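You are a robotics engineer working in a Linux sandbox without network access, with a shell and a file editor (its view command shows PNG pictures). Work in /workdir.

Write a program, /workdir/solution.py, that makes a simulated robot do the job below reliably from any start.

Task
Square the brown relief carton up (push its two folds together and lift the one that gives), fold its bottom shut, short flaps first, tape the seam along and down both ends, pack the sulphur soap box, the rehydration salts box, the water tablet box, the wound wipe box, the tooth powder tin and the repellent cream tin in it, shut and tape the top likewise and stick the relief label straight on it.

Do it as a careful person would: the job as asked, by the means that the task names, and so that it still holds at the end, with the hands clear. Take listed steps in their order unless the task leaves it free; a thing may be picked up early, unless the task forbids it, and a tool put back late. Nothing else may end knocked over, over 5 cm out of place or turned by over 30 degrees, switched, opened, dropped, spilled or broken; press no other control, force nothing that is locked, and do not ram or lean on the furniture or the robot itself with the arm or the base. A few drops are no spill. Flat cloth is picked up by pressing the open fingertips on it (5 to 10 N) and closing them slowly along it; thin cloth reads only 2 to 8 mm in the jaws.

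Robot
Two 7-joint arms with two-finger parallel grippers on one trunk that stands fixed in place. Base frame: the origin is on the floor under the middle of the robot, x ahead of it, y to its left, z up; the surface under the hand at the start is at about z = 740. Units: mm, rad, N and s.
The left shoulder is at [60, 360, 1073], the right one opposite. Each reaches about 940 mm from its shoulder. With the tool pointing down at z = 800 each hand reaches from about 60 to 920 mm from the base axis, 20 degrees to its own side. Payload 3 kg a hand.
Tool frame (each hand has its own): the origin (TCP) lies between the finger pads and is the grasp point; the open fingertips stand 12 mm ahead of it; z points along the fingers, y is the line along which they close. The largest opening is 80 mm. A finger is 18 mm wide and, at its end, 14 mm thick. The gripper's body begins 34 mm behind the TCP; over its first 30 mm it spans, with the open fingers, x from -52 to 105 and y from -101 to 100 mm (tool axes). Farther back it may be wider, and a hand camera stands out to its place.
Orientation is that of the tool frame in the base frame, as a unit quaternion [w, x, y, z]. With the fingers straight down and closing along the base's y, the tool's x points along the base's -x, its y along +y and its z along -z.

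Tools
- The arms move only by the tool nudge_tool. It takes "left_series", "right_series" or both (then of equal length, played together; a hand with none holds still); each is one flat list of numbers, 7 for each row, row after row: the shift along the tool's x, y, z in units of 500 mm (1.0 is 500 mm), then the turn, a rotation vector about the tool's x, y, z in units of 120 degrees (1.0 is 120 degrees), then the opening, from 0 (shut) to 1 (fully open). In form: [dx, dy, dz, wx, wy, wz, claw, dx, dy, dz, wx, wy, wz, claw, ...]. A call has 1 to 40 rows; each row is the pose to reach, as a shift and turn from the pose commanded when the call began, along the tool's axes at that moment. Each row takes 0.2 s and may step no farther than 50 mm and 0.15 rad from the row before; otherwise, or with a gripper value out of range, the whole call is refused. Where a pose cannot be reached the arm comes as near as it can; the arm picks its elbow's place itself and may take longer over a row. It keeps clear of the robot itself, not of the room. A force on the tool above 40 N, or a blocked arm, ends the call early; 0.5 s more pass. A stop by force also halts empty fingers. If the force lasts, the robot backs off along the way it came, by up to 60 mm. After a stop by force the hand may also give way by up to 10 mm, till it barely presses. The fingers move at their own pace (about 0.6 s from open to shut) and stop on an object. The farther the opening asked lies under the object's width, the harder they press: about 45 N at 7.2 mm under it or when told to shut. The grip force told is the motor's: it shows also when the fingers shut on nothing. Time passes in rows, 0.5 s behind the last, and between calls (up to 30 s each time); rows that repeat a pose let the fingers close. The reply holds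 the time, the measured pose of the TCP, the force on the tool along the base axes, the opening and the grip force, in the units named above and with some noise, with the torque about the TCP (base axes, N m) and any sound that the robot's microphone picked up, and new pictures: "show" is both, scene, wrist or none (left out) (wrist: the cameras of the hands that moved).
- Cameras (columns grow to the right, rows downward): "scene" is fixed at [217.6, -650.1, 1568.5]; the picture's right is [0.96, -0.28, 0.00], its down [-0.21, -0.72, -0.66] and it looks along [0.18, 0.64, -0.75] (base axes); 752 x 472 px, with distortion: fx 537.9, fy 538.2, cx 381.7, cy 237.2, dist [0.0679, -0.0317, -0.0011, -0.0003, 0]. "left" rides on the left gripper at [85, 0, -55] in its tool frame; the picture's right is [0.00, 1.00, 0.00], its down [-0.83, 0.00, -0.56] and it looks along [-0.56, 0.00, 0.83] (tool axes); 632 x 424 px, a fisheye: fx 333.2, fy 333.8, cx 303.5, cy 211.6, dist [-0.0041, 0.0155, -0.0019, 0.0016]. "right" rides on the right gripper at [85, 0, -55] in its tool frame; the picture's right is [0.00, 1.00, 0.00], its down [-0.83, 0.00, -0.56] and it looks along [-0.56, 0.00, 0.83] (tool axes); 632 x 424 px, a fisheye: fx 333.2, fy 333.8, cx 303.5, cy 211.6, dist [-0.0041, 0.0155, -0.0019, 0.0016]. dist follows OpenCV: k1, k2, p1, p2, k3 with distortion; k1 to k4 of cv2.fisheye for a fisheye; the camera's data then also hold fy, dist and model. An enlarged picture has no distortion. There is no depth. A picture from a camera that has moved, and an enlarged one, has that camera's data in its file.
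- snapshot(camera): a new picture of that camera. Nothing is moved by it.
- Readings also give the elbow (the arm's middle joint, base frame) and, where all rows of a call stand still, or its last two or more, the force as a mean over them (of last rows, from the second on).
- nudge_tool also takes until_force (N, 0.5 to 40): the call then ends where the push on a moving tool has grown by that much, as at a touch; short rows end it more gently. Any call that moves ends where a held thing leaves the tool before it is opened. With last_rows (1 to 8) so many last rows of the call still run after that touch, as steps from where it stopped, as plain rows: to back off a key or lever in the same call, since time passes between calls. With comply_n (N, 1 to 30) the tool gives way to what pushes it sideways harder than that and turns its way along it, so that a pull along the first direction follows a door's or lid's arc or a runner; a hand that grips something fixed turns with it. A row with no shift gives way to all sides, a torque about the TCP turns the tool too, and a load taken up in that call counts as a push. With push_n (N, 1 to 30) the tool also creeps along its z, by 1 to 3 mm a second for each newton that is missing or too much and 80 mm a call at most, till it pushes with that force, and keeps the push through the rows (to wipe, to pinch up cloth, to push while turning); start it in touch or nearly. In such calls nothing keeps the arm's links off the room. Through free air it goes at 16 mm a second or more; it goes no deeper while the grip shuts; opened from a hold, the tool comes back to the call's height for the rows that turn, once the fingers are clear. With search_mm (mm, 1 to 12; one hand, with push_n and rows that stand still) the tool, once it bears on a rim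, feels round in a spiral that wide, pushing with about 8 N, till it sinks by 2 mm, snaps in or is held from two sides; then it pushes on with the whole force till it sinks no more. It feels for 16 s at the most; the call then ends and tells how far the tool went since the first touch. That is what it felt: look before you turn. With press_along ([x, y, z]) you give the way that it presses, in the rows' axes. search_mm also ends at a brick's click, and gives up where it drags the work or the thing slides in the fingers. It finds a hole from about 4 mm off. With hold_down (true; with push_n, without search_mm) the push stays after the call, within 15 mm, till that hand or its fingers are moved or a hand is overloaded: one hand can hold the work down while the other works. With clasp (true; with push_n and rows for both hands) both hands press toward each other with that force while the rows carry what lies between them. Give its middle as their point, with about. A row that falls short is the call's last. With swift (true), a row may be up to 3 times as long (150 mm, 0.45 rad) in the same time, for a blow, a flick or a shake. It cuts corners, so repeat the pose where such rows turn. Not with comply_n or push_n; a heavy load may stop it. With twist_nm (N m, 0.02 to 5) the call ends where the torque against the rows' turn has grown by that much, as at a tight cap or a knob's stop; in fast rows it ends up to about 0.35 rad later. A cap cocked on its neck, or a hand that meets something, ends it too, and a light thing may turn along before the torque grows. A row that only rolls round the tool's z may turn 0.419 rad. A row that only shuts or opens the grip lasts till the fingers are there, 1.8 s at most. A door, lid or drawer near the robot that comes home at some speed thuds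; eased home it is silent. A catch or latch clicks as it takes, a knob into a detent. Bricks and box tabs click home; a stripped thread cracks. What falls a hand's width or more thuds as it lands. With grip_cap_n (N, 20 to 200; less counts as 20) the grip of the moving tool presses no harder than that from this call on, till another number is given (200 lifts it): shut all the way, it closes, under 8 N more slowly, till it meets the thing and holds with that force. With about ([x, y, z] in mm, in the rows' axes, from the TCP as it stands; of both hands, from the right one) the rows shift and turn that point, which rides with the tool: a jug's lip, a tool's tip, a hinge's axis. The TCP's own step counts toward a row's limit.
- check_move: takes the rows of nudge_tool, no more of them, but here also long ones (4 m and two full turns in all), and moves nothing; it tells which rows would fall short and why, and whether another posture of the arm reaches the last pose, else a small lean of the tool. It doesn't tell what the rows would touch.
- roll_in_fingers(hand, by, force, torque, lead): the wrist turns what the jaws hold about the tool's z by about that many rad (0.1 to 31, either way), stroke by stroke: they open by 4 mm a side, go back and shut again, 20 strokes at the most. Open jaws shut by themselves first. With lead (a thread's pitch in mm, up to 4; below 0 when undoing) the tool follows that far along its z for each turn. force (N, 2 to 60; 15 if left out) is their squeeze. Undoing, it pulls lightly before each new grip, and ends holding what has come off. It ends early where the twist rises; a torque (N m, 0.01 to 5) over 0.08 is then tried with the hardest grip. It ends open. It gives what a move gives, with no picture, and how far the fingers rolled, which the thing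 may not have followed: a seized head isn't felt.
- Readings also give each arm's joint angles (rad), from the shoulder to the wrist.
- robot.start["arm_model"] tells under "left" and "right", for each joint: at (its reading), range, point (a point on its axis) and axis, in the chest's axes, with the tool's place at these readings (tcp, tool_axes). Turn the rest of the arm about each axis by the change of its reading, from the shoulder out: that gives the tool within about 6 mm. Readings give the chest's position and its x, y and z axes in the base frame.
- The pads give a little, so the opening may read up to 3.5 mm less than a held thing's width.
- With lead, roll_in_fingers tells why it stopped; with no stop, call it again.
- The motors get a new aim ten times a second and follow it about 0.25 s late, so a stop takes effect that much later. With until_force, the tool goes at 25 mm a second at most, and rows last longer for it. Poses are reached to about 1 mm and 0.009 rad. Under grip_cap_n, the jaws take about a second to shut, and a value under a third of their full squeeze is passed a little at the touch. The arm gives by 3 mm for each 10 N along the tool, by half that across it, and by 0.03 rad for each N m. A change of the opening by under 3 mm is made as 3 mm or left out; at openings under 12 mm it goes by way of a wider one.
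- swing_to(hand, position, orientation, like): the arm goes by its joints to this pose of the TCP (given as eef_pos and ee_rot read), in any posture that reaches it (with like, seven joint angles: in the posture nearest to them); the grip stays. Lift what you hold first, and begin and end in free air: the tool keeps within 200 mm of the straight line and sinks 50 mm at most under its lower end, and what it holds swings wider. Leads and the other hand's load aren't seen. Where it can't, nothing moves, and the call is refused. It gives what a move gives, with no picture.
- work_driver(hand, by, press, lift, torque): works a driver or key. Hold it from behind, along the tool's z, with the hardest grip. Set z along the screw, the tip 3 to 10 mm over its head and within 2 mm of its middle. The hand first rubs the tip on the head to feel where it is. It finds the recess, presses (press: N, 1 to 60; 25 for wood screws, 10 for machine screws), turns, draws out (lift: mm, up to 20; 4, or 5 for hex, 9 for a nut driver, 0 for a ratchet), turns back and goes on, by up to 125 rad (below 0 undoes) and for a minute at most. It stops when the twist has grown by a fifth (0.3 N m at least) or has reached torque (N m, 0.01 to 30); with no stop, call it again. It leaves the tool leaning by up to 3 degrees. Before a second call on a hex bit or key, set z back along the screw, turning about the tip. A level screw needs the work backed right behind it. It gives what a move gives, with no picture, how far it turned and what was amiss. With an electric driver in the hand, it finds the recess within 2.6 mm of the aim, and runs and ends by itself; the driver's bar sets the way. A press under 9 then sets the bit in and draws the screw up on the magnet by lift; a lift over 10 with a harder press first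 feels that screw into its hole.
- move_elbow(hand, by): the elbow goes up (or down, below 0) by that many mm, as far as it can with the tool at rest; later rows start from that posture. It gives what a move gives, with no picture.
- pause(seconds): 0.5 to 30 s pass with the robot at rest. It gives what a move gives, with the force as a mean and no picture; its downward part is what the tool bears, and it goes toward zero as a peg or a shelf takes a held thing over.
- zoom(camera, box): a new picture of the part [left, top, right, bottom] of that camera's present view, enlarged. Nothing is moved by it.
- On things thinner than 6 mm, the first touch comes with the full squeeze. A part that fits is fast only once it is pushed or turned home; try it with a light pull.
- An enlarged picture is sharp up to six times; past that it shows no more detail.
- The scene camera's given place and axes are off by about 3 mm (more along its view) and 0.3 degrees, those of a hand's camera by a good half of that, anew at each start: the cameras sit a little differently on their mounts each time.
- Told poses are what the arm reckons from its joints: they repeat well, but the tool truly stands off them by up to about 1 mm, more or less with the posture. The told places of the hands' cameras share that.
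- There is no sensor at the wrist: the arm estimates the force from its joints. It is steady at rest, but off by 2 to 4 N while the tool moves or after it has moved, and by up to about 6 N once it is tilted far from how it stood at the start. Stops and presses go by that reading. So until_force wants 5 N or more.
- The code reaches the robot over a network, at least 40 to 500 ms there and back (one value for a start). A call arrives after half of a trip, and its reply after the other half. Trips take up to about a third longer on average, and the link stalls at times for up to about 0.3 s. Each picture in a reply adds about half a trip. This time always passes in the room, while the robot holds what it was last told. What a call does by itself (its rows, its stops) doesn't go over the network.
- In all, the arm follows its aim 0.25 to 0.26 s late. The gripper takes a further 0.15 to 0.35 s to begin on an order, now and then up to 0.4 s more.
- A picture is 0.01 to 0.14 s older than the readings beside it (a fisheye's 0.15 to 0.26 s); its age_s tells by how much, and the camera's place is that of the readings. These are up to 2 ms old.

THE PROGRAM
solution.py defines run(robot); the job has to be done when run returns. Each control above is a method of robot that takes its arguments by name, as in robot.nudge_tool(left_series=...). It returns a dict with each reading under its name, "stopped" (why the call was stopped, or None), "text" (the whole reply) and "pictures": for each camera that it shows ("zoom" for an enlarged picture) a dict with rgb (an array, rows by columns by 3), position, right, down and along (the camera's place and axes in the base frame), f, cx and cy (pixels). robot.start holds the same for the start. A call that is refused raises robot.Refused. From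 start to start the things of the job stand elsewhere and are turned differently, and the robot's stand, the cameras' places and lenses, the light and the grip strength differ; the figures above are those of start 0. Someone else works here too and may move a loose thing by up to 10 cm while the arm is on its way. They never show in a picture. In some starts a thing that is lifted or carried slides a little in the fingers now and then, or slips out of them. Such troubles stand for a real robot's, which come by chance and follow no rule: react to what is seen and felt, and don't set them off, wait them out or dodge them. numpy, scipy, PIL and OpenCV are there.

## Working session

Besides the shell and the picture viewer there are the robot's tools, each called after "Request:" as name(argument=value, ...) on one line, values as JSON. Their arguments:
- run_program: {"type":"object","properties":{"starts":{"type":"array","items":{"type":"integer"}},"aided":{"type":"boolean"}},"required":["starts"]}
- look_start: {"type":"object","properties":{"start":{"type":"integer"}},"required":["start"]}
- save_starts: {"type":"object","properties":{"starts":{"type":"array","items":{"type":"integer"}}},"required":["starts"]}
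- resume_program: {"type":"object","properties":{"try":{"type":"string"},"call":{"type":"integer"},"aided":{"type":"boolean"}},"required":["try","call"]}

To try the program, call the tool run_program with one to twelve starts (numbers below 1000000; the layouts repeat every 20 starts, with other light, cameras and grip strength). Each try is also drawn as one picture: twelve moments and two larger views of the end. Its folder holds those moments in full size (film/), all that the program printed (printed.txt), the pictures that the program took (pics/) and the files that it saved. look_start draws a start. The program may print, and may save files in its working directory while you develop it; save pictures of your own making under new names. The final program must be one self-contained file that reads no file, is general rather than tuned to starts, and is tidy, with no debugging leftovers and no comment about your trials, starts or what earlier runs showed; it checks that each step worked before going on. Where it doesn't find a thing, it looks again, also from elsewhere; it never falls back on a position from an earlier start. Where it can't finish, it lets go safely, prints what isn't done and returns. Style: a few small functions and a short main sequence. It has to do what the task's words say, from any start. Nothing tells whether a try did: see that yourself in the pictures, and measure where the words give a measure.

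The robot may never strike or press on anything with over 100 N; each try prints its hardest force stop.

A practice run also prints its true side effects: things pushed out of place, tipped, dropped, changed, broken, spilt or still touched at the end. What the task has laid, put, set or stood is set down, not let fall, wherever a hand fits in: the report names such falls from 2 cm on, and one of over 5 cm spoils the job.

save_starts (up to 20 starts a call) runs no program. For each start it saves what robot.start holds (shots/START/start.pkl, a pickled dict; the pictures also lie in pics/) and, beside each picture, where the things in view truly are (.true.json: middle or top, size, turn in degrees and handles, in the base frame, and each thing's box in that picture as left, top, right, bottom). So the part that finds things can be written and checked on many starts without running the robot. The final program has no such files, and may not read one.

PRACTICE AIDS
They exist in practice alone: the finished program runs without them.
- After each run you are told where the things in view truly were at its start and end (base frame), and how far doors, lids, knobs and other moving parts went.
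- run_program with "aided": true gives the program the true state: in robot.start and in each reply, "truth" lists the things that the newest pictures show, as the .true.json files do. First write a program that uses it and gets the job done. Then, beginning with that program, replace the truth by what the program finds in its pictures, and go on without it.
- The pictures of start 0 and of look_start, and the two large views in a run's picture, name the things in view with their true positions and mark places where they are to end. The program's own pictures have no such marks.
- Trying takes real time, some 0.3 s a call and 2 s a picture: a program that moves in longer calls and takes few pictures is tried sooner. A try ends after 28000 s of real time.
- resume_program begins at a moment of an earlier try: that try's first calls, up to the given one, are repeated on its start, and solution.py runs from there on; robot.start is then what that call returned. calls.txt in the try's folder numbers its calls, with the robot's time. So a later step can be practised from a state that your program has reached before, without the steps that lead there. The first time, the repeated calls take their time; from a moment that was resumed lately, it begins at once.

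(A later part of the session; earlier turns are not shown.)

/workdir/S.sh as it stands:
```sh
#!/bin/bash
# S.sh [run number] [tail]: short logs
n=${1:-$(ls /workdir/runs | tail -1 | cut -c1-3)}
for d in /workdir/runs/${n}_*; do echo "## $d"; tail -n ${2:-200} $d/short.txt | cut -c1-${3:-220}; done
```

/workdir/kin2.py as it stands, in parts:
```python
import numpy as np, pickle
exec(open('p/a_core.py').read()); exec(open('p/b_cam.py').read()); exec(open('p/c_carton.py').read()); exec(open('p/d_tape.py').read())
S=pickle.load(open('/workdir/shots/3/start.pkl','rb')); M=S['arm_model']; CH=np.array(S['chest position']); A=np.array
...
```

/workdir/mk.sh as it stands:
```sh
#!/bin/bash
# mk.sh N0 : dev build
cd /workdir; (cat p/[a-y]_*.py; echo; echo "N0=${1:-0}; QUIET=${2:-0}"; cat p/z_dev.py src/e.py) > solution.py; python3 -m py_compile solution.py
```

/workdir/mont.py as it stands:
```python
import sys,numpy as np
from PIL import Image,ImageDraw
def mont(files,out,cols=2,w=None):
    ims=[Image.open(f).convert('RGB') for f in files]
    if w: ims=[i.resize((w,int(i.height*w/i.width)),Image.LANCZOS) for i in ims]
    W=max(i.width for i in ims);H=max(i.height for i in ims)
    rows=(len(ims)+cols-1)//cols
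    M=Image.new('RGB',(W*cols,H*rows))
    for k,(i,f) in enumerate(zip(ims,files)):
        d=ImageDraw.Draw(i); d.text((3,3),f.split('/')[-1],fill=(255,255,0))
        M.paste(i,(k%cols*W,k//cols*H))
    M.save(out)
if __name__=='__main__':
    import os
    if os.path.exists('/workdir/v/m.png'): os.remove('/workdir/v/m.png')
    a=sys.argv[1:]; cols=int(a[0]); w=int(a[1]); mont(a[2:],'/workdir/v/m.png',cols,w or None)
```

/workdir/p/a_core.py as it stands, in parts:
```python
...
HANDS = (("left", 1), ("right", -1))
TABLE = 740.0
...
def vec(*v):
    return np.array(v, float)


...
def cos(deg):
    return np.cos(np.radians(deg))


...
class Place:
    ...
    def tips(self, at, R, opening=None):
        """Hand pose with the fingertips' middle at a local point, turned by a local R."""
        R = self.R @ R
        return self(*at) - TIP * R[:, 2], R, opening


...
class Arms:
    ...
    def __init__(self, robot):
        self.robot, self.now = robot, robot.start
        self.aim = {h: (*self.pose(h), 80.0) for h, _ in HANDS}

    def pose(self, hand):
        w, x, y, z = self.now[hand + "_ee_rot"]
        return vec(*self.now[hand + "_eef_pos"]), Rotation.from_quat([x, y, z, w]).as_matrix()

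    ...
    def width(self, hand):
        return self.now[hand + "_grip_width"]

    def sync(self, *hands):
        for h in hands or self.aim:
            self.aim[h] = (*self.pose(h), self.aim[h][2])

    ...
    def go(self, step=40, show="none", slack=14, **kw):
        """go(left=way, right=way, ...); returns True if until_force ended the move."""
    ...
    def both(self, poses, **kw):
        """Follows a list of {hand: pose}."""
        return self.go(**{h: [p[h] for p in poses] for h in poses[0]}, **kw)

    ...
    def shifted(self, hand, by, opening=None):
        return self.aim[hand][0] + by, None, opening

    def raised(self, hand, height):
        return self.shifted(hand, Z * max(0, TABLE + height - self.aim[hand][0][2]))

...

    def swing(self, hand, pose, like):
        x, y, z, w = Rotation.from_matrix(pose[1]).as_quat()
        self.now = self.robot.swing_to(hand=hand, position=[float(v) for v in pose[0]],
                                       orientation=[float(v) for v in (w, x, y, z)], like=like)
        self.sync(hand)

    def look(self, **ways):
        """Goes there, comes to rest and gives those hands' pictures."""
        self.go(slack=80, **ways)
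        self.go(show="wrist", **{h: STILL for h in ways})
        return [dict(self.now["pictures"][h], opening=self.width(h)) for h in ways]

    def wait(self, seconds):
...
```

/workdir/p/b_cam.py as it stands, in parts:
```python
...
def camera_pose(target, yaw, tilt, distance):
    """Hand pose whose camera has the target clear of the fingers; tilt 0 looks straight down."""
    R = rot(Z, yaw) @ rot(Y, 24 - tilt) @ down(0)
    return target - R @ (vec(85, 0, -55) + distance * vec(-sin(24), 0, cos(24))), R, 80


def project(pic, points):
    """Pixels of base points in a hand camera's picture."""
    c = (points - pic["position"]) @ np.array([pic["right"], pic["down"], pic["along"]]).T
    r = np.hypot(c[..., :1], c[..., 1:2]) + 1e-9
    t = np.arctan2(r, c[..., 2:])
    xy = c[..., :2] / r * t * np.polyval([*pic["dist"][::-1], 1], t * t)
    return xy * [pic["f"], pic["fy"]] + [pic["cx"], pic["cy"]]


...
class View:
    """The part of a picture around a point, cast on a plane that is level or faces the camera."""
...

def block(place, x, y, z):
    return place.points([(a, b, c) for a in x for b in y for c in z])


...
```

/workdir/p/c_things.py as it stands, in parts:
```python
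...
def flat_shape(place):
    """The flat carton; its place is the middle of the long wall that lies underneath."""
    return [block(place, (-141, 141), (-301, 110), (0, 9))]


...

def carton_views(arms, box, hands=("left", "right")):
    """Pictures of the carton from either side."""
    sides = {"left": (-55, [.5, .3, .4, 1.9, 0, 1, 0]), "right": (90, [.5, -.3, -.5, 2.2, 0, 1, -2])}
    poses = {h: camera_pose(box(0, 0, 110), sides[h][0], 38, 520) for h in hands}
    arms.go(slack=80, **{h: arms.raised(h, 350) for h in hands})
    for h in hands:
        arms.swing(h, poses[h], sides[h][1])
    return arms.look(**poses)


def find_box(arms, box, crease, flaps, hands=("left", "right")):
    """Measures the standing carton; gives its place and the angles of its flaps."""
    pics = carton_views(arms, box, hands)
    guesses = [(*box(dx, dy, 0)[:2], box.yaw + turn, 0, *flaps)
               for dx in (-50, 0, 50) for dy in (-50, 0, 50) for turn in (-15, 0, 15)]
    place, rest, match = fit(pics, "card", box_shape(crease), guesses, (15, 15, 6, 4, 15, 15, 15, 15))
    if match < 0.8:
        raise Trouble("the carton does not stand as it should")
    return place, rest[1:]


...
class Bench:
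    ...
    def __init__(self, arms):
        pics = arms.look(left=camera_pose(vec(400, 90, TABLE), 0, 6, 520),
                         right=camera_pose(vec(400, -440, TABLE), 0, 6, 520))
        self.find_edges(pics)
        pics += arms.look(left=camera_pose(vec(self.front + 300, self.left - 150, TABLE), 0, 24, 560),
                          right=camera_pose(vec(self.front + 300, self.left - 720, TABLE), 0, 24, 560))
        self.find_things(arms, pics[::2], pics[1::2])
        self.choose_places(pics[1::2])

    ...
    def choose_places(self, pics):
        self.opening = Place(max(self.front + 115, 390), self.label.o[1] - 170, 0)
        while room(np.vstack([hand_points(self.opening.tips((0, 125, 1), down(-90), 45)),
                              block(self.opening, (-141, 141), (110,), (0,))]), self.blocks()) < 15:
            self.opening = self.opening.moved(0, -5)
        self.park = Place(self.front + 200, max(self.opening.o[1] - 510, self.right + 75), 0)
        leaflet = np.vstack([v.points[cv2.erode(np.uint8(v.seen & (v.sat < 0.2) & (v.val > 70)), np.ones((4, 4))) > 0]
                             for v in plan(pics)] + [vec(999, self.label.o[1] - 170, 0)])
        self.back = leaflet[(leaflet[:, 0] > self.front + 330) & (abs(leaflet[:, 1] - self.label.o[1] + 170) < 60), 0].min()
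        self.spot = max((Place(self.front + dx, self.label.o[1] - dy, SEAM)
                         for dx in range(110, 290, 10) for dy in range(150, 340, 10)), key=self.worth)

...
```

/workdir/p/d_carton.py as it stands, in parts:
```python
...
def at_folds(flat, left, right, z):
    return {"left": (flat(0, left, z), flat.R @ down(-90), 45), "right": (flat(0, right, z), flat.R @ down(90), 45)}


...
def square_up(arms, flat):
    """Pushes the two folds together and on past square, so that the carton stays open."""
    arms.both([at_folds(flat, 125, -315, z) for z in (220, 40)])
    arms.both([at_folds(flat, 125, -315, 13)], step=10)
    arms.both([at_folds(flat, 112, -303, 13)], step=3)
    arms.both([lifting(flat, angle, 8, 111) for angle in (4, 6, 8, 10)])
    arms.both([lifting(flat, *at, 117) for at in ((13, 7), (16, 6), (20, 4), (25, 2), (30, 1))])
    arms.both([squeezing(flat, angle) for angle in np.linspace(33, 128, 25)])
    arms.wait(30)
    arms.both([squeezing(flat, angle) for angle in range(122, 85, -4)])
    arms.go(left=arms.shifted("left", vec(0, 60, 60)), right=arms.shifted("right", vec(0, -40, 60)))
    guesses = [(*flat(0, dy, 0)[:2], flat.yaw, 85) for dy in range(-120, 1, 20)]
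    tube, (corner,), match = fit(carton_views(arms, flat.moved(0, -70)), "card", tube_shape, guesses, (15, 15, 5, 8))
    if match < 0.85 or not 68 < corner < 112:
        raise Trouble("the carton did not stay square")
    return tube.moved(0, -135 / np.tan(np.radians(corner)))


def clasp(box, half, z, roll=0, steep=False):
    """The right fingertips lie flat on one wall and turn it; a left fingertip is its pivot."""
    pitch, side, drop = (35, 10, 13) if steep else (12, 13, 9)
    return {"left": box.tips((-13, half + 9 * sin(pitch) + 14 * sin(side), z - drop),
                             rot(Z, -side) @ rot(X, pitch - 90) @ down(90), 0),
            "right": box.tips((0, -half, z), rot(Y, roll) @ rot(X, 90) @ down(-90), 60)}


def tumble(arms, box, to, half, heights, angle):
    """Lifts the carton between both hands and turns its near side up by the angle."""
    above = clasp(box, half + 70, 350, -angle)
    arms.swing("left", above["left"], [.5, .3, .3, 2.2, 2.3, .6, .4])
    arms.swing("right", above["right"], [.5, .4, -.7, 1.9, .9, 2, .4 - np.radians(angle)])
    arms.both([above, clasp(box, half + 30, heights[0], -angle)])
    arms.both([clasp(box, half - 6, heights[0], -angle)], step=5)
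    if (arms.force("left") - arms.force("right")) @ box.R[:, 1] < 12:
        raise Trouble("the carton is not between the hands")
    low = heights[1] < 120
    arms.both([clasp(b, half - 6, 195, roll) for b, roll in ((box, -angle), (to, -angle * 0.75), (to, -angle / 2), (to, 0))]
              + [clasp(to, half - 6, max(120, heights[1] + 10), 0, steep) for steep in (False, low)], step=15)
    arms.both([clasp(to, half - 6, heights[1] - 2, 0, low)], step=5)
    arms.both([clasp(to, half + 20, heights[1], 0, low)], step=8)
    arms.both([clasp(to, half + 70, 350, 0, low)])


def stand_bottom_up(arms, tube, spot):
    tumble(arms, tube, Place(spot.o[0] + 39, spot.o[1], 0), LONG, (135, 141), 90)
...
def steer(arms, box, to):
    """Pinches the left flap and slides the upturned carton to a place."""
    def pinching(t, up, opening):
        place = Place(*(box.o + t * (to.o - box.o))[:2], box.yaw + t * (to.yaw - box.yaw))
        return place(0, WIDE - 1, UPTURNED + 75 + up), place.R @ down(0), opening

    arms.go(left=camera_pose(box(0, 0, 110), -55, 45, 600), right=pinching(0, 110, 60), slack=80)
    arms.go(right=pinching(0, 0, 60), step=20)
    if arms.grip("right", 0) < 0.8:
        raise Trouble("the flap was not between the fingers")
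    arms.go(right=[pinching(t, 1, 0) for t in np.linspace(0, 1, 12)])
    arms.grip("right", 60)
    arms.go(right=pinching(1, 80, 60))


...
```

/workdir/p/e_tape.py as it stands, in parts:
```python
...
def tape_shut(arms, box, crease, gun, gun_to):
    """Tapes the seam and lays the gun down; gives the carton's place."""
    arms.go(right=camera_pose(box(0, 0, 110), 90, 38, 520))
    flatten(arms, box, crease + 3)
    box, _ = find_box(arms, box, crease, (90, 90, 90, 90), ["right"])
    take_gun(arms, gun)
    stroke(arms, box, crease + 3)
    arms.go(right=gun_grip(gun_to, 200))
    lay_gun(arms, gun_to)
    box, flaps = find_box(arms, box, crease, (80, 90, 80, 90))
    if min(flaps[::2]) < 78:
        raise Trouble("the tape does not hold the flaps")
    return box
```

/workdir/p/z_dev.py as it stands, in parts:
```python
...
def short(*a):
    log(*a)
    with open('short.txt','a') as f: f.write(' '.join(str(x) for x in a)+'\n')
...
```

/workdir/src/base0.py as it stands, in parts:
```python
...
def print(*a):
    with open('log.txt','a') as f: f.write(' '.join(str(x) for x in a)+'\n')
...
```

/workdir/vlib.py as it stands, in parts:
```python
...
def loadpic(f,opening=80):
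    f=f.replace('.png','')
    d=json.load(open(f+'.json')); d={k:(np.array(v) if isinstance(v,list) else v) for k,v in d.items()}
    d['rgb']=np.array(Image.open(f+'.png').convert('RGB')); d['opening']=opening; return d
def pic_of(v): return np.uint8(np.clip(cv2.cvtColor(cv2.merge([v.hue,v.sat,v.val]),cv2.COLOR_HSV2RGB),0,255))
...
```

```bash
cd /workdir; ./S.sh; tail -22 runs/060_start3/log.txt | cut -c1-170
```

```text
## /workdir/runs/060_start3
  fit@4 carton (401,-92,-0.0)  0.96 | C[403,-85,742] y-90 t0 I[363,-85,838] kw 178
  fit@4 gun (427,-503,2.4)  0.92 | 
  fit@4 relief label (515,111,-0.4)  0.93 | [516,116,815] y-90 t0
  fit@4 soap (289,128,52.9)  0.97 | [290,134,754] y53 t0
  fit@4 water (283,247,57.9)  0.75 | [286,251,752] y-121 t0
  fit@4 salts (425,310,81.9)  0.88 | [424,316,756] y82 t0
  fit@4 wipe (397,187,34.2)  0.91 | [397,193,755] y33 t0
  fit@4 tooth (543,260,-0.3)  0.92 | [543,265,757] y-21 t0
  fit@4 repellent (629,245,17.7)  0.94 | [629,251,754] y-128 t0
edges 216.0 -820.0 448.0 666.0 open (390,-119,0.0) park (416,-629,0.0) spot (446,-189,28.0) worth 56
> take_gun @4
  fit@6 gun (425,-503,2.0)  0.92 | [427,-501,769] y2 t0
  fit@8 gun (426,-500,2.9)  0.86 | [427,-501,769] y2 t0
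> lay_gun @11
   T [417,-632,769] y0 t0
> drag_flat @16
  fit@18 carton (401,-91,0.3)  0.97 | C[403,-85,742] y-90 t0 I[363,-85,838] kw 178 lw 2
  fit@23 carton (391,-119,0.7)  0.97 | C[393,-112,742] y-90 t0 I[353,-112,838] kw 178 lw 2
> square_up @23
  fit@37 carton (387,-115,-3.2) [87] 0.59 | I[354,-100,839]
TROUBLE 37 the carton did not stay square ['square_up:555']
19[33] r[401,-186,772] F[0,1,1] q[0.2,0.3,0.2,2.7,-0.3,0.1,0.7] 
20[36] r[401,-186,766] F[-2,-1,9] q[0.3,0.3,0.1,2.7,-0.4,0.1,0.7] 
21[38] r[392,-213,766] F[1,2,8] q[0.2,0.3,0.1,2.8,-0.4,0.1,0.7] 
22[40] r[312,-214,1049] F[1,-1,0] q[0.2,-0.9,0.3,2.8,0.3,1.2,0.3] 
23[41] r[312,-214,1050] F[1,-2,0] q[0.2,-0.9,0.3,2.8,0.3,1.2,0.3] 
  fit@23 carton (391,-119,0.7)  0.97 | C[393,-112,742] y-90 t0 I[353,-112,838] kw 178 lw 2
> square_up @23
24[46] l[389,7,780] F[0,0,0] q[0.6,0.4,0.1,2.4,-0.2,0.3,-0.6] r[395,-434,779] F[0,-2,0] q[0.2,0.2,-0.2,2.8,0.6,0.1,-2.2] 
25[47] l[390,6,759] F[-5,1,18] w45.9 q[0.6,0.5,0.1,2.4,-0.2,0.3,-0.6] r[395,-434,752] F[-3,1,4] q[-0.0,0.3,-0.0,2.8,0.7,0.0,-2.4] 
26[48] l[391,0,758] F[-1,19,19] q[0.6,0.5,0.1,2.4,-0.2,0.3,-0.6] r[395,-427,753] F[1,-16,-2] q[0.0,0.3,-0.0,2.8,0.7,0.0,-2.3] 
27[50] l[391,0,758] F[0,24,20] q[0.6,0.5,0.1,2.4,-0.2,0.3,-0.6] r[395,-425,779] F[1,-28,2] q[0.2,0.2,-0.2,2.8,0.6,0.1,-2.2] 
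28[52] l[391,6,758] F[-1,22,20] q[0.6,0.5,0.1,2.4,-0.2,0.3,-0.6] r[396,-410,844] F[0,-30,9] q[0.4,-0.1,-0.6,2.9,-0.2,0.3,-1.6] 
29[57] l[391,-98,904] F[-1,0,1] q[0.5,0.3,0.4,2.3,0.2,0.4,-0.8] r[393,-293,934] F[2,-1,0] q[0.6,-0.4,-0.5,2.9,-0.1,0.6,-1.4] 
31[90] l[390,-45,855] F[1,-1,0] q[0.6,0.3,0.3,2.4,-0.1,0.5,-0.6] r[394,-358,906] F[-1,-2,0] q[0.4,-0.4,-0.5,2.9,-0.3,0.6,-1.4] 
32[92] l[390,15,915] F[2,-2,-1] q[0.5,0.0,0.3,2.5,0.1,0.6,-0.8] r[394,-399,966] F[2,0,0] q[0.3,-0.6,-0.5,2.9,-0.3,0.8,-1.5] 
33[93] l[390,15,1091] F[1,-2,-1] q[0.5,-0.3,0.3,2.3,0.1,1.1,-0.9] r[394,-399,1089] F[0,0,-1] q[0.4,-0.8,-0.4,2.7,-0.3,1.2,-1.4] 
34[95]S l[264,-5,1227] F[1,-2,0] q[1.0,-0.6,0.0,2.3,0.0,1.2,0.1] 
35[97]S r[392,-413,1227] F[1,0,-1] q[0.2,-0.7,-0.3,2.3,0.0,1.6,-1.6] 
36[98] l[264,-5,1227] F[2,-1,1] q[1.0,-0.6,0.0,2.3,0.0,1.2,0.1] r[392,-413,1227] F[2,1,-1] q[0.2,-0.7,-0.4,2.3,0.0,1.6,-1.6] 
37[99] l[264,-5,1227] F[2,-1,1] q[1.0,-0.6,0.0,2.3,0.0,1.2,0.1] r[392,-413,1227] F[1,1,-1] q[0.2,-0.7,-0.4,2.3,0.0,1.6,-1.6] 
  fit@37 carton (387,-115,-3.2) [87] 0.59 | I[354,-100,839]
TROUBLE 37 the carton did not stay square ['square_up:555']
```

```bash
cd /workdir; d=runs/060_start3; python3 mont.py 2 640 $d/fit_004_carton.jpg $d/fit_037_carton.jpg $d/pics/004_left.png $d/pics/004_right.png; python3 - <<'E'
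from PIL import Image
a=Image.open('/workdir/v/m.png'); print(a.size)
E
ls $d/film | head -20
```

```text
00_0s.png
01_6s.png
02_18s.png
03_24s.png
04_26s.png
05_38s.png
06_46s.png
07_57s.png
08_88s.png
09_93s.png
10_99s.png
11_99s.pngTraceback (most recent call last):
  File "/workdir/mont.py", line 16, in <module>
    a=sys.argv[1:]; cols=int(a[0]); w=int(a[1]); mont(a[2:],'/workdir/v/m.png',cols,w or None)
                                                 ~~~~^^^^^^^^^^^^^^^^^^^^^^^^^^^^^^^^^^^^^^^^^
  File "/workdir/mont.py", line 4, in mont
    ims=[Image.open(f).convert('RGB') for f in files]
         ~~~~~~~~~~^^^
    fp = builtins.open(filename, "rb")
FileNotFoundError: [Errno 2] No such file or directory: 'runs/060_start3/pics/004_left.png'
Traceback (most recent call last):
  File "<stdin>", line 2, in <module>
FileNotFoundError: [Errno 2] No such file or directory: '/workdir/v/m.png'
```

View /workdir/v/m.png

```text
The path /workdir/v/m.png does not exist. Please provide a valid path.
```

```bash
cd /workdir; d=runs/060_start3; ls $d $d/pics | tr '\n' ' '; python3 mont.py 2 700 $d/fit_037_carton.jpg $d/film/07_57s.png $d/pics/002_left.png $d/pics/002_right.png
```

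```text
runs/060_start3: calls.txt film film.png fit_004_carton.jpg fit_004_gun.jpg fit_004_label.jpg fit_004_repellent.jpg fit_004_salts.jpg fit_004_soap.jpg fit_004_tooth.jpg fit_004_water.jpg fit_004_wipe.jpg fit_006_gun.jpg fit_008_gun.jpg fit_018_carton.jpg fit_023_carton.jpg fit_037_carton.jpg log.txt pics printed.txt short.txt solution.py truth.json  runs/060_start3/pics: 000_left.json 000_left.png 000_right.json 000_right.png 000_scene.json 000_scene.png 002_left.json 002_left.png 002_right.json 002_right.png 005_left.json 005_left.png 005_right.json 005_right.png 007_right.json 007_right.png 010_right.json 010_right.png 020_scene.json 020_scene.png 022_right.json 022_right.png 029_right.json 029_right.png 048_left.json 048_left.png 048_right.json 048_right.png 050_scene.json 050_scene.png 
```

View /workdir/v/m.png

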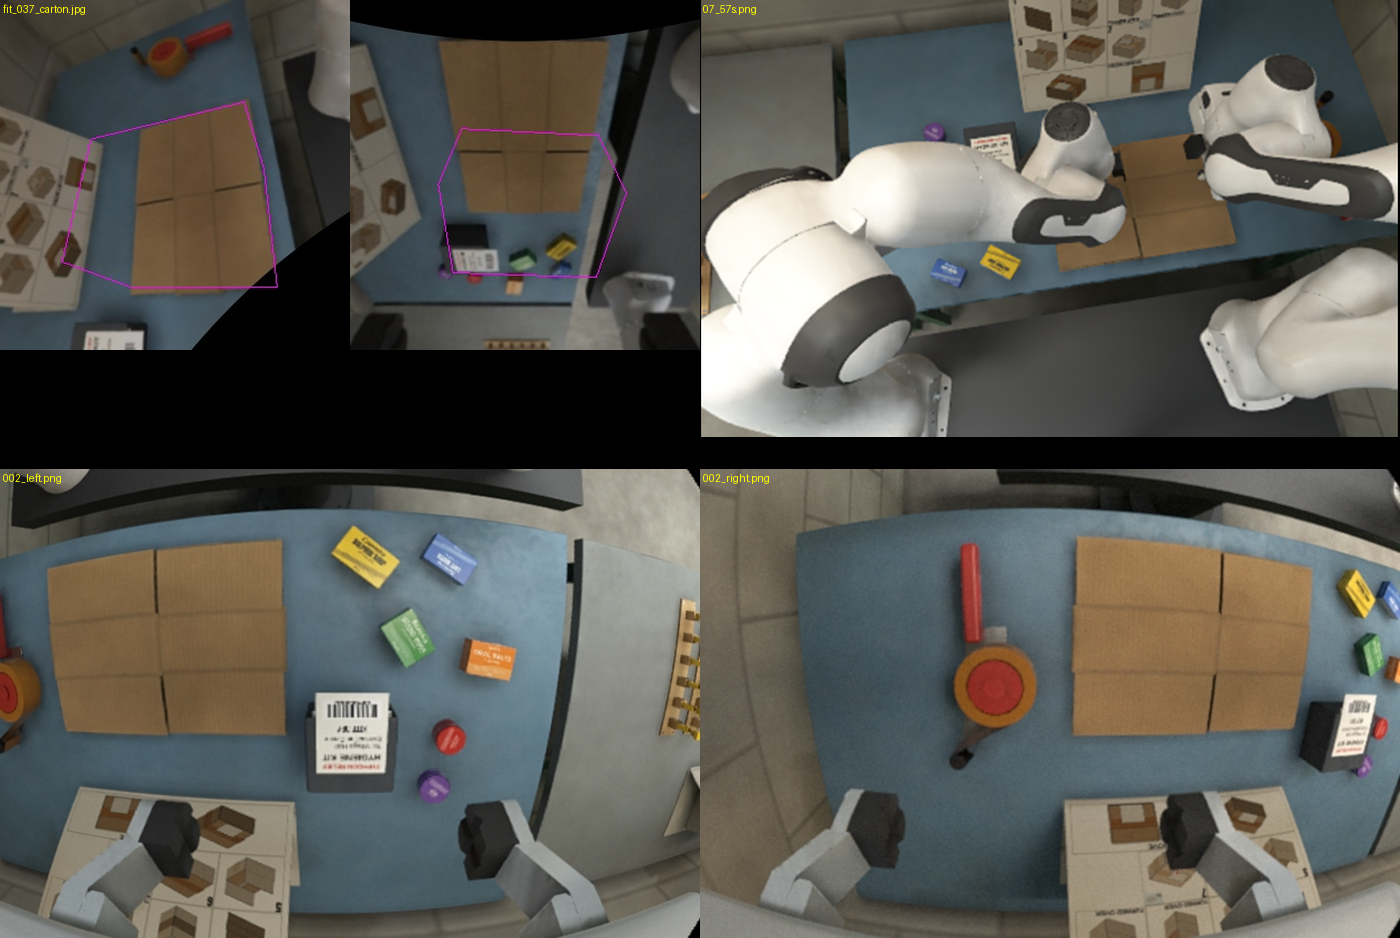

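```bash
cd /workdir; python3 - <<'E'
s=open('p/a_core.py').read()
s=s.replace('''        self.aim = {h: (*self.pose(h), 80.0) for h, _ in HANDS}
''','''        self.aim = {h: (*self.pose(h), 80.0) for h, _ in HANDS}
        self.squint = {h: np.zeros(3) for h, _ in HANDS}
''')
s=s.replace('''        return [dict(self.now["pictures"][h], opening=self.width(h)) for h in ways]
''','''        return [self.picture(h) for h in ways]

    def picture(self, hand):
        pic = self.now["pictures"][hand]
        axes = np.array([pic["right"], pic["down"], pic["along"]])
        return dict(pic, axes=Rotation.from_rotvec(self.squint[hand]).as_matrix().T @ axes, opening=self.width(hand))
''')
open('p/a_core.py','w').write(s)
s=open('p/b_cam.py').read()
s=s.replace('''np.array([pic["right"], pic["down"], pic["along"]]).T''','''pic["axes"].T''')
s=s.replace('''def block(''','''def calibrate(arms, targets, height=490):
    """Turns each camera half round on the spot; how the picture shifts tells how it is off its told aim."""
    def turned(yaws):
        return {h: [camera_pose(targets[h], -s * yaw, 0, height) for yaw in yaws] for h, s in HANDS}

    def tint(pic, target, half):
        view = View(pic, target, half, 2 * half, level=True)
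        return cv2.GaussianBlur(view.sat * np.minimum(view.val, 80) * cos(view.hue - 20), (0, 0), 1.5)

    backward = arms.look(**turned((0, 60, 120, 180)))
    for (h, _), first, second in zip(HANDS, arms.look(**turned((120, 60, 0))), backward):
        match = cv2.matchTemplate(tint(second, targets[h], 180), tint(first, targets[h], 150), cv2.TM_CCOEFF_NORMED)
        _, best, _, at = cv2.minMaxLoc(match)
        short('  cal',h,round(best,3),vec(*at)-30)
        if best > 0.8:
            arms.squint[h] = first["axes"] @ np.cross(-Z, (vec(*at, 30) - 30) / 2 / height)
    return [arms.picture(h) for h, _ in HANDS]


def block(''')
open('p/b_cam.py','w').write(s)
s=open('p/c_things.py').read()
s=s.replace('''        pics = arms.look(left=camera_pose(vec(400, 90, TABLE), 0, 6, 520),
                         right=camera_pose(vec(400, -440, TABLE), 0, 6, 520))
''','''        pics = calibrate(arms, {"left": vec(430, 160, TABLE), "right": vec(430, -490, TABLE)})
''')
s=s.replace('(-301, 110), (0, 9))]','(-301, 111), (0, 12))]')
open('p/c_things.py','w').write(s)
s=open('p/d_carton.py').read()
s=s.replace('''    arms.both([at_folds(flat, 125, -315, z) for z in (220, 40)])
    arms.both([at_folds(flat, 125, -315, 13)], step=10)
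''','''    arms.both([at_folds(flat, 133, -323, z) for z in (220, 40)])
    arms.both([at_folds(flat, 133, -323, 13)], step=10)
''')
open('p/d_carton.py','w').write(s)
s=open('p/c_things.py').read()
s=s.replace('self.opening.tips((0, 125, 1)','self.opening.tips((0, 133, 1)')
open('p/c_things.py','w').write(s)
s=open('vlib.py').read()
s=s.replace("d['opening']=opening;","d['opening']=opening; d['axes']=np.array([d['right'],d['down'],d['along']]);")
open('vlib.py','w').write(s)
E
./mk.sh 0 0
```

```text
(no output)
```

Request:
run_program(starts=[3], aided=true)

```text
start 3: the program ran to its end; ended at 210 s after 71 calls; force stops 0; side effects: none; picture: runs/061_start3/film.png
truly, at the start (base frame, mm): brown relief carton middle [403.0, -85.0, 742.0], turned -90.0 degrees; sulphur soap box middle [290.0, 134.0, 754.0], turned 53.0 degrees; brown relief carton inside top [363.0, -85.0, 838.0], turned -90.0 degrees; rehydration salts box middle [424.0, 316.0, 756.0], turned 82.0 degrees; water tablet box middle [286.0, 251.0, 752.0], turned -121.0 degrees; wound wipe box middle [397.0, 193.0, 755.0], turned 33.0 degrees; tooth powder tin middle [543.0, 265.0, 757.0], turned -21.0 degrees; repellent cream tin middle [629.0, 251.0, 754.0], turned -128.0 degrees; relief label middle [516.0, 116.0, 815.0], turned -90.0 degrees; carton leaflet middle [757.0, -180.0, 873.0], turned -90.0 degrees; brown relief carton left top flap middle [493.0, -70.0, 749.0], turned to 0.0 degrees (shut 90.0, open 0.0); brown relief carton front top flap middle [497.0, -85.0, 742.0], turned to 0.0 degrees (shut 90.0, open 0.0); brown relief carton back top flap middle [497.0, -275.0, 752.0], turned to 0.0 degrees (shut 90.0, open 0.0); label feeder middle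 [544.0, 116.0, 777.0], turned -90.0 degrees; brown relief carton left wall middle [403.0, -70.0, 749.0], turned to 2.0 degrees (shut 90.0, open 0.0); brown relief carton back wall middle [403.0, -275.0, 752.0], turned to 178.0 degrees (shut 90.0, open 0.0)
truly, at the end (base frame, mm): brown relief carton middle [405.0, -110.0, 881.0], turned -152.0 degrees; sulphur soap box middle [290.0, 134.0, 754.0], turned 53.0 degrees; brown relief carton inside top [450.0, -196.0, 921.0], turned -152.0 degrees; rehydration salts box middle [424.0, 316.0, 756.0], turned 82.0 degrees; water tablet box middle [286.0, 251.0, 752.0], turned -121.0 degrees; wound wipe box middle [397.0, 193.0, 755.0], turned 33.0 degrees; tooth powder tin middle [543.0, 265.0, 757.0], turned -21.0 degrees; repellent cream tin middle [629.0, 251.0, 754.0], turned -128.0 degrees; relief label middle [516.0, 116.0, 815.0], turned -90.0 degrees; brown relief carton front bottom flap middle [405.0, -110.0, 975.0], turned to 0.1 degrees (shut 90.0, open 0.0); brown relief carton right bottom flap middle [395.0, -223.0, 924.0], turned to 89.2 degrees (shut 90.0, open 0.0); brown relief carton left bottom flap middle [509.0, -166.0, 924.0], turned to 89.3 degrees (shut 90.0, open 0.0); brown relief carton back bottom flap middle [500.0, -279.0, 975.0], turned to 0.1 degrees (shut 90.0, open 0.0); brown relief carton right wall middle [353.0, -247.0, 881.0], turned to 91.5 degrees (shut 90.0, open 0.0); brown relief carton left wall middle [551.0, -143.0, 881.0], turned to 91.5 degrees (shut 90.0, open 0.0); brown relief carton back wall middle [500.0, -279.0, 881.0], turned to 88.5 degrees (shut 90.0, open 0.0)
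truly, parts that move: brown relief carton left top flap turns from 90 (shut) to 0 (open) degrees: 0 at the start, 0 to 0 on the way, 0 at the end; brown relief carton front top flap turns from 90 (shut) to 0 (open) degrees: 0 at the start, 0 to 1.3 on the way, 0.7 at the end; brown relief carton back top flap turns from 90 (shut) to 0 (open) degrees: 0 at the start, 0 to 0.1 on the way, 0.1 at the end; brown relief carton left wall turns from 90 (shut) to 0 (open) degrees: 2 at the start, 2 to 135 on the way, 91.5 at the end; brown relief carton back wall turns from 90 (shut) to 0 (open) degrees: 178 at the start, 45 to 178 on the way, 88.5 at the end; brown relief carton back bottom flap turns from 90 (shut) to 0 (open) degrees: 0 at the start, 0 to 0.1 on the way, 0.1 at the end; brown relief carton right bottom flap turns from 90 (shut) to 0 (open) degrees: -0 at the start, -0 to 145.8 on the way, 89.2 at the end; brown relief carton right wall turns from 90 (shut) to 0 (open) degrees: 2 at the start, 2 to 91.5 on the way, 91.5 at the end
```

```bash
cd /workdir; ./S.sh
```

```text
## /workdir/runs/061_start3
  cal left 0.996 [ 1. 10.]
  cal right 0.998 [6. 4.]
  fit@8 carton (403,-87,0.1)  0.95 | C[403,-85,742] y-90 t0 I[363,-85,838] kw 178
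  fit@8 gun (429,-501,2.1)  0.94 | 
  fit@8 relief label (516,115,-0.1)  0.92 | [516,116,815] y-90 t0
  fit@8 soap (289,133,52.5)  0.94 | [290,134,754] y53 t0
  fit@8 water (284,252,59.0)  0.74 | [286,251,752] y-121 t0
  fit@8 salts (425,315,82.6)  0.75 | [424,316,756] y82 t0
  fit@8 wipe (397,192,33.2)  0.88 | [397,193,755] y33 t0
  fit@8 tooth (544,265,17.3)  0.92 | [543,265,757] y-21 t0
  fit@8 repellent (631,251,14.6)  0.92 | [629,251,754] y-128 t0
edges 220.0 -816.0 456.0 670.0 open (390,-125,0.0) park (420,-635,0.0) spot (450,-195,28.0) worth 57
> take_gun @8
  fit@10 gun (429,-502,2.1)  0.93 | [427,-501,769] y2 t0
  fit@12 gun (429,-499,2.7)  0.86 | [427,-501,769] y2 t0
> lay_gun @15
   T [417,-637,769] y0 t0
> drag_flat @20
  fit@22 carton (405,-91,0.2)  0.97 | C[403,-85,742] y-90 t0 I[363,-85,838] kw 178 lw 2
  fit@27 carton (390,-125,-0.1)  0.96 | C[388,-118,742] y-90 t0 I[349,-118,838] kw 178 lw 2
> square_up @27
  fit@41 carton (390,-197,-0.1) [82] 0.98 | C[389,-196,742] y-90 t0 I[349,-196,838] kw 98 rw 82
> tumble @41
  fit@54 carton (455,-193,88.5) [0, -1, 0, 1, 7] 0.91 | C[355,-194,881] y-91 t90 I[452,-195,921] kw 90 lw 90 rw 90
> tuck_short_flaps @54
  fit@62 carton (453,-192,88.7) [0, -1, 97, 1, 97] 0.93 | C[354,-190,881] y-91 t90 I[451,-191,921] kw 91 lbf 89 lw 89 rbf 89 rw 89
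> steer @62
REFUSED 70 swing_to left it found no way there; nothing moved
           orientation=[float(v) for v in (w, x, y, z)], like=like)
                                   ^^^^^^^^^^^^^^^^^^^^^^^^^^^^^^^^^^^^^^^^^^^^^^^^^^^^^^^^
  File "solution.py", line 978, in f
    try: o=getattr(s.r,k)(**kw)
           ~~~~~~~~~~~~~~^^^^^^
    return self._answer()
           ~~~~~~~~~~~~^^
Refused: it found no way there; nothing moved
```

```bash
cd /workdir; grep -E '^[0-9]' runs/061_start3/log.txt | sed -n '38,70p' | cut -c1-175
```

```text
40[114] l[261,-11,1226] F[1,-3,1] q[1.0,-0.6,0.1,2.3,0.0,1.2,0.1] r[390,-419,1227] F[0,-1,0] q[0.2,-0.7,-0.4,2.3,0.0,1.6,-1.6] 
41[115] l[262,-11,1226] F[1,-3,1] q[1.0,-0.6,0.1,2.3,0.0,1.2,0.1] r[390,-419,1227] F[0,-1,0] q[0.2,-0.7,-0.4,2.3,0.0,1.6,-1.6] 
42[118]S l[380,-19,1084] F[0,-2,0] q[0.3,-0.2,0.2,2.6,1.7,1.2,0.8] 
43[120]S r[390,-409,1090] F[3,3,0] q[-0.1,-0.1,-0.7,2.5,1.0,2.0,-1.0] 
44[122] l[380,-58,868] F[0,-3,0] w0.0 q[0.4,0.4,0.2,2.4,1.8,1.2,0.3] r[388,-368,876] F[3,4,-1] q[-0.1,0.5,-0.5,2.4,1.1,1.9,-1.5] 
45[124] l[382,-86,869] F[-2,18,2] w0.0 q[0.4,0.5,0.2,2.3,1.9,1.1,0.3] r[388,-340,877] F[2,-13,5] q[-0.1,0.5,-0.5,2.5,1.2,1.9,-1.5] 
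46[130] l[482,-66,883] F[-1,13,2] w0.0 q[0.3,0.5,0.2,2.1,1.7,1.2,0.5] r[488,-319,891] F[2,-11,-2] q[0.1,0.6,-0.5,2.3,1.3,1.9,0.3] 
47[131] l[482,-67,876] F[0,12,12] w0.0 q[0.3,0.6,0.2,2.1,1.7,1.2,0.5] r[489,-320,880] F[3,-14,3] q[0.1,0.6,-0.5,2.3,1.3,1.9,0.3] 
48[132] l[479,-47,875] F[-1,-3,2] w0.0 q[0.3,0.5,0.2,2.2,1.6,1.2,0.5] r[488,-338,882] F[4,4,-2] q[0.0,0.6,-0.5,2.2,1.3,1.9,0.2] 
49[134] l[479,3,1084] F[0,-2,0] w0.0 q[0.2,0.0,0.2,2.3,1.5,1.3,0.8] r[489,-388,1090] F[4,3,-1] q[0.0,0.1,-0.6,2.3,1.2,2.0,0.7] 
50[135] l[479,3,1090] F[0,-3,-1] w0.0 q[0.2,0.0,0.2,2.3,1.5,1.3,0.9] r[489,-388,1090] F[3,3,-1] q[0.0,0.1,-0.6,2.3,1.2,2.0,0.7] 
51[138]S l[322,-10,1227] F[-1,-3,0] w0.0 q[0.8,-0.5,0.1,2.2,0.1,1.2,-0.1] 
52[142]S r[450,-420,1227] F[1,0,-2] q[0.3,-0.5,-0.4,2.2,0.0,1.5,-1.6] 
53[143] l[321,-12,1227] F[0,-1,2] q[0.8,-0.5,0.1,2.2,0.1,1.2,-0.1] r[450,-418,1227] F[1,0,-1] q[0.3,-0.5,-0.4,2.2,0.0,1.5,-1.6] 
54[144] l[321,-12,1227] F[0,-1,2] q[0.8,-0.5,0.1,2.2,0.1,1.2,-0.1] r[450,-418,1227] F[1,0,-1] q[0.3,-0.5,-0.4,2.2,0.0,1.5,-1.6] 
55[152] l[481,-112,910] F[1,-6,12] w0.0 q[1.1,0.4,-0.3,2.0,0.7,0.6,0.3] r[478,-275,911] F[0,1,12] w0.0 q[0.3,-0.1,-0.2,2.6,0.6,0.6,-0.3] 
57[187] l[482,-29,1093] F[-2,-2,0] w0.0 q[0.8,-0.1,-0.2,2.2,0.6,0.8,0.3] r[474,-360,1094] F[2,2,1] w0.0 q[0.2,-0.4,-0.3,2.4,0.4,1.2,-0.3] 
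58[189] l[483,-28,1093] F[-2,-2,1] w0.0 q[0.8,-0.1,-0.2,2.2,0.6,0.8,0.3] r[474,-360,1094] F[2,2,1] w0.0 q[0.2,-0.4,-0.3,2.4,0.4,1.2,-0.3] 
59[191]S l[326,-10,1228] F[0,-3,-2] w0.0 q[1.0,-0.5,-0.1,2.2,-0.0,1.2,0.0] 
60[193]S r[454,-418,1227] F[2,1,1] w0.0 q[0.3,-0.5,-0.4,2.2,0.0,1.5,-1.7] 
61[194] l[326,-10,1226] F[-1,0,0] q[1.0,-0.5,-0.1,2.2,-0.0,1.2,0.0] r[456,-418,1226] F[1,0,0] q[0.3,-0.5,-0.4,2.1,0.0,1.5,-1.6] 
62[195] l[326,-10,1226] F[-1,0,0] q[1.0,-0.5,-0.1,2.2,-0.0,1.2,0.0] r[456,-418,1226] F[1,0,1] q[0.3,-0.5,-0.4,2.1,0.0,1.5,-1.6] 
63[198] l[268,75,1253] F[-1,-1,1] q[1.0,-0.9,-0.1,2.5,-0.1,1.2,0.0] r[358,-191,1112] F[1,-1,0] q[0.4,-0.7,0.1,2.6,0.1,1.2,-1.1] 
64[201] r[358,-190,1002] F[1,0,1] q[0.4,-0.6,0.1,2.8,0.1,0.9,-1.1] 
65[203] r[358,-190,1002] F[0,0,1] w3.4 q[0.4,-0.6,0.1,2.8,0.1,0.9,-1.1] 
66[206] r[405,-110,1002] F[-1,-2,1] w3.4 q[0.2,-0.3,0.4,2.6,0.1,0.9,0.0] 
67[208] r[405,-110,1002] F[0,-1,0] q[0.2,-0.3,0.4,2.6,0.1,0.9,0.0] 
68[209] r[406,-111,1080] F[0,-3,-1] q[0.2,-0.4,0.4,2.4,0.2,1.1,0.0] 
69[210] l[268,75,1253] F[-1,-2,0] q[1.0,-0.9,-0.1,2.5,-0.1,1.2,0.0] r[405,-111,1090] F[-1,-3,-1] q[0.2,-0.4,0.4,2.4,0.1,1.1,0.0] 
```

```bash
cd /workdir; python3 - <<'E'
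s=open('p/c_things.py').read()
i=s.index('def carton_views'); j=s.index('def find_box')
s=s[:i]+'''def view_pose(box, hand):
    return camera_pose(box(0, 0, 110), -55 if hand == "left" else 90, 38, 520)


def carton_views(arms, box, hands=("left", "right")):
    """Pictures of the carton from either side."""
    return arms.look(**{h: [arms.raised(h, 350), view_pose(box, h)] for h in hands})


'''+s[j:]
open('p/c_things.py','w').write(s)
s=open('p/d_carton.py').read()
s=s.replace('''    arms.both([clasp(to, half + 70, 350, 0, low)])
''','''    arms.both([clasp(to, half + 70, 350, 0, low)])
    arms.swing("right", view_pose(to, "right"), [.3, -.5, -.4, 2.2, 0, 1.5, -1.6])
    arms.swing("left", view_pose(to, "left"), [.8, -.5, .1, 2.2, 0, 1.2, 0])
''')
s=s.replace("arms.go(left=camera_pose(box(0, 0, 110), -55, 45, 600), right=pinching(0, 110, 60), slack=80)","arms.go(left=arms.shifted(\"left\", vec(0, 100, 0)), right=pinching(0, 110, 60))")
open('p/d_carton.py','w').write(s)
s=open('p/e_tape.py').read()
s=s.replace("arms.go(right=camera_pose(box(0, 0, 110), 90, 38, 520))",'arms.go(right=view_pose(box, "right"))')
open('p/e_tape.py','w').write(s)
s=open('p/a_core.py').read()
i=s.index('    def swing'); j=s.index('    def look')
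s=s[:i]+'''    def swing(self, hand, pose, like):
        """Goes to a pose in a posture like the one given, or in a straight line if there is no such way."""
        x, y, z, w = Rotation.from_matrix(pose[1]).as_quat()
        try:
            self.now = self.robot.swing_to(hand=hand, position=[float(v) for v in pose[0]],
                                           orientation=[float(v) for v in (w, x, y, z)], like=like)
            self.sync(hand)
        except self.robot.Refused:
            self.go(**{hand: pose})

'''+s[j:]
open('p/a_core.py','w').write(s)
E
./mk.sh 0 0
```

```text
(no output)
```

Request:
run_program(starts=[3], aided=true)

```text
start 3: the program ran to its end; ended at 66 s after 32 calls; force stops 1, the hardest at 40 N; side effects: relief carton right is still touched; relief carton left is still touched; picture: runs/062_start3/film.png
truly, at the start (base frame, mm): brown relief carton middle [403.0, -85.0, 742.0], turned -90.0 degrees; sulphur soap box middle [290.0, 134.0, 754.0], turned 53.0 degrees; brown relief carton inside top [363.0, -85.0, 838.0], turned -90.0 degrees; rehydration salts box middle [424.0, 316.0, 756.0], turned 82.0 degrees; water tablet box middle [286.0, 251.0, 752.0], turned -121.0 degrees; wound wipe box middle [397.0, 193.0, 755.0], turned 33.0 degrees; tooth powder tin middle [543.0, 265.0, 757.0], turned -21.0 degrees; repellent cream tin middle [629.0, 251.0, 754.0], turned -128.0 degrees; relief label middle [516.0, 116.0, 815.0], turned -90.0 degrees; carton leaflet middle [757.0, -180.0, 873.0], turned -90.0 degrees; brown relief carton left top flap middle [493.0, -70.0, 749.0], turned to 0.0 degrees (shut 90.0, open 0.0); brown relief carton front top flap middle [497.0, -85.0, 742.0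], turned to 0.0 degrees (shut 90.0, open 0.0); brown relief carton back top flap middle [497.0, -275.0, 752.0], turned to 0.0 degrees (shut 90.0, open 0.0); label feeder middle [544.0, 116.0, 777.0], turned -90.0 degrees; brown relief carton left wall middle [403.0, -70.0, 749.0], turned to 2.0 degrees (shut 90.0, open 0.0); brown relief carton back wall middle [403.0, -275.0, 752.0], turned to 178.0 degrees (shut 90.0, open 0.0)
truly, at the end (base frame, mm): brown relief carton middle [390.0, -123.0, 746.0], turned -90.0 degrees; sulphur soap box middle [290.0, 134.0, 754.0], turned 53.0 degrees; brown relief carton inside top [350.0, -119.0, 843.0], turned -90.0 degrees; rehydration salts box middle [424.0, 316.0, 756.0], turned 82.0 degrees; water tablet box middle [286.0, 251.0, 752.0], turned -121.0 degrees; wound wipe box middle [397.0, 193.0, 755.0], turned 33.0 degrees; tooth powder tin middle [543.0, 265.0, 757.0], turned -21.0 degrees; repellent cream tin middle [629.0, 251.0, 754.0], turned -128.0 degrees; relief label middle [516.0, 116.0, 815.0], turned -90.0 degrees; brown relief carton left wall middle [390.0, -107.0, 757.0], turned to 4.5 degrees (shut 90.0, open 0.0); brown relief carton right wall middle [390.0, -327.0, 761.0], turned to 4.5 degrees (shut 90.0, open 0.0); brown relief carton back wall middle [390.0, -311.0, 772.0], turned to 175.5 degrees (shut 90.0, open 0.0); brown relief carton left top flap middle [479.0, -107.0, 757.0], turned to 0.0 degrees (shut 90.0, open 0.0); brown relief carton right top flap middle [480.0, -327.0, 761.0], turned to -0.0 degrees (shut 90.0, open 0.0); brown relief carton left bottom flap middle [300.0, -107.0, 757.0], turned to 0.0 degrees (shut 90.0, open 0.0); brown relief carton right bottom flap middle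 [300.0, -327.0, 761.0], turned to -0.0 degrees (shut 90.0, open 0.0)
truly, parts that move: brown relief carton left top flap turns from 90 (shut) to 0 (open) degrees: 0 at the start, 0 to 0 on the way, 0 at the end; brown relief carton front top flap turns from 90 (shut) to 0 (open) degrees: 0 at the start, 0 to 0 on the way, 0 at the end; brown relief carton back top flap turns from 90 (shut) to 0 (open) degrees: 0 at the start, 0 to 0 on the way, 0 at the end; brown relief carton left wall turns from 90 (shut) to 0 (open) degrees: 2 at the start, 2 to 4.5 on the way, 4.5 at the end; brown relief carton back wall turns from 90 (shut) to 0 (open) degrees: 178 at the start, 175.5 to 178 on the way, 175.5 at the end; brown relief carton back bottom flap turns from 90 (shut) to 0 (open) degrees: 0 at the start, 0 to 0 on the way, 0 at the end; brown relief carton right bottom flap turns from 90 (shut) to 0 (open) degrees: -0 at the start, -0 to -0 on the way, -0 at the end; brown relief carton right wall turns from 90 (shut) to 0 (open) degrees: 2 at the start, 2 to 4.5 on the way, 4.5 at the end
```

```bash
cd /workdir; ./S.sh | tail -n +22
```

```text
> square_up @27
31[66] l[391,-4,753] F[-1,3,1] q[0.7,0.5,0.1,2.4,-0.3,0.3,-0.5] r[391,-430,778] F[0,-4,-1] q[0.1,0.2,-0.2,2.8,0.5,0.1,-2.2] in row 4 (left hand): the force on the tool passed its limit at 40 N (the readings are from afte
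TROUBLE 31 stopped in row 4 (left hand): the force on the tool passed its limit at 40 N (the readings are from after the stop); the commanded pose is now the measured one ['square_up:573']
```

```bash
cd /workdir; for r in 061 062; do grep -E '^(2[89]|3[0-6])\[' runs/${r}_start3/log.txt | sed -E 's/ q\[[^]]*\]//g' | cut -c1-120; grep 'fit@27' runs/${r}_start3/log.txt; done; grep -vE '^\s+T' runs/015_start8/log.txt | sed -n '8,26p' | cut -c1-100;  grep -vE '^\s+T' runs/016_start8/log.txt | head -8 | cut -c1-100
```

```text
28[62] l[390,7,780] F[-1,0,-1] r[389,-448,780] F[1,-2,1] 
29[63] l[390,8,753] F[0,0,0] r[389,-448,753] F[0,0,0] 
30[65] l[391,-6,752] F[-1,18,6] r[389,-433,753] F[-1,-17,0] 
31[66] l[391,-5,753] F[-1,22,7] r[389,-429,781] F[0,-23,3] 
32[68] l[390,-6,752] F[0,6,2] r[390,-409,842] F[0,-5,1] 
33[73] l[393,-97,905] F[1,21,3] r[389,-305,935] F[-1,-23,0] 
35[106] l[390,-51,856] F[1,-4,2] r[388,-364,908] F[0,0,-1] 
36[108] l[390,9,916] F[0,-3,-2] r[389,-405,967] F[0,2,0] 
  fit@27 carton (390,-125,-0.1)  0.96 | C[388,-118,742] y-90 t0 I[349,-118,838] kw 178 lw 2
28[61] l[389,8,781] F[0,-1,1] r[392,-447,780] F[-1,0,0] 
29[62] l[390,8,753] F[-2,-1,1] r[392,-447,752] F[1,-1,1] 
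30[64] l[390,-6,752] F[-1,18,5] r[392,-432,752] F[0,-19,1] 
31[66] l[391,-4,753] F[-1,3,1] r[391,-430,778] F[0,-4,-1] in row 4 (left hand): the force on the tool passed its limit a
  fit@27 carton (390,-124,0.4)  0.96 | C[389,-118,742] y-90 t0 I[349,-118,838] kw 178 lw 2
[16] r [352, -560, 900] e[-1, 0, 0] 0.00 F[2, 0, -1] 
[18] l [361, -120, 770] e[1, 0, 0] 0.01 F[2, 1, 0] 
[18] r [352, -559, 770] e[-1, 1, 0] 0.00 F[1, 0, 0] 
[19] l [361, -121, 753] e[1, -1, 0] 0.00 F[1, 0, 0] 
[19] r [353, -560, 753] e[0, 0, 0] 0.00 F[0, -1, -1] 
[21] l [362, -127, 754] e[2, 6, 0] 0.01 F[2, 18, 2] 
[21] r [352, -554, 754] e[-1, -6, 0] 0.01 F[-1, -19, -1] 
[22] l [363, -127, 753] e[3, 7, 0] 0.02 F[1, 23, 4] 
[22] r [353, -551, 781] e[0, -8, 1] 0.01 F[1, -23, 0] 
[24] l [362, -125, 753] e[2, 3, 0] 0.01 F[2, 10, 1] 
[24] r [353, -529, 842] e[0, -1, 0] 0.01 F[1, -8, 1] 
[26] l [362, -125, 754] e[2, 1, 1] 0.00 F[1, 5, 0] 
[26] r [354, -488, 893] e[0, -2, 1] 0.01 F[1, -6, 0] 
[28] l [361, -162, 754] e[2, 55, 1] 0.15 F[0, 2, 2] in row 7 (left hand): the force on the tool pass
[28] r [354, -507, 909] e[0, 16, -19] 0.22 F[2, -3, 0] in row 7 (left hand): the force on the tool p
HALT stopped in row 7 (left hand): the force on the tool passed its limit at 40 N (the readings are 
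[27] l [358, -173, 837] e[0, 0, 0] 0.02 F[2, 10, 0] 
[27] r [352, -516, 895] e[-1, -1, 1] 0.00 F[1, -8, 0] 
[30] l [356, -231, 888] e[-1, -2, 1] 0.01 F[0, 3, 0] 
[30] r [353, -479, 927] e[0, 1, 0] 0.00 F[2, -1, -1] 
[32] l [360, -256, 910] e[3, 6, 4] 0.05 F[2, 29, 5] 
[32] r [354, -459, 936] e[1, -7, 1] 0.01 F[1, -33, -2] 
[33] l [362, -257, 913] e[6, 21, 0] 0.04 F[0, 9, 1] in row 2 (right hand): the force on the tool pas
[33] r [354, -458, 937] e[1, -28, 2] 0.05 F[0, -9, -1] in row 2 (right hand): the force on the tool 
```

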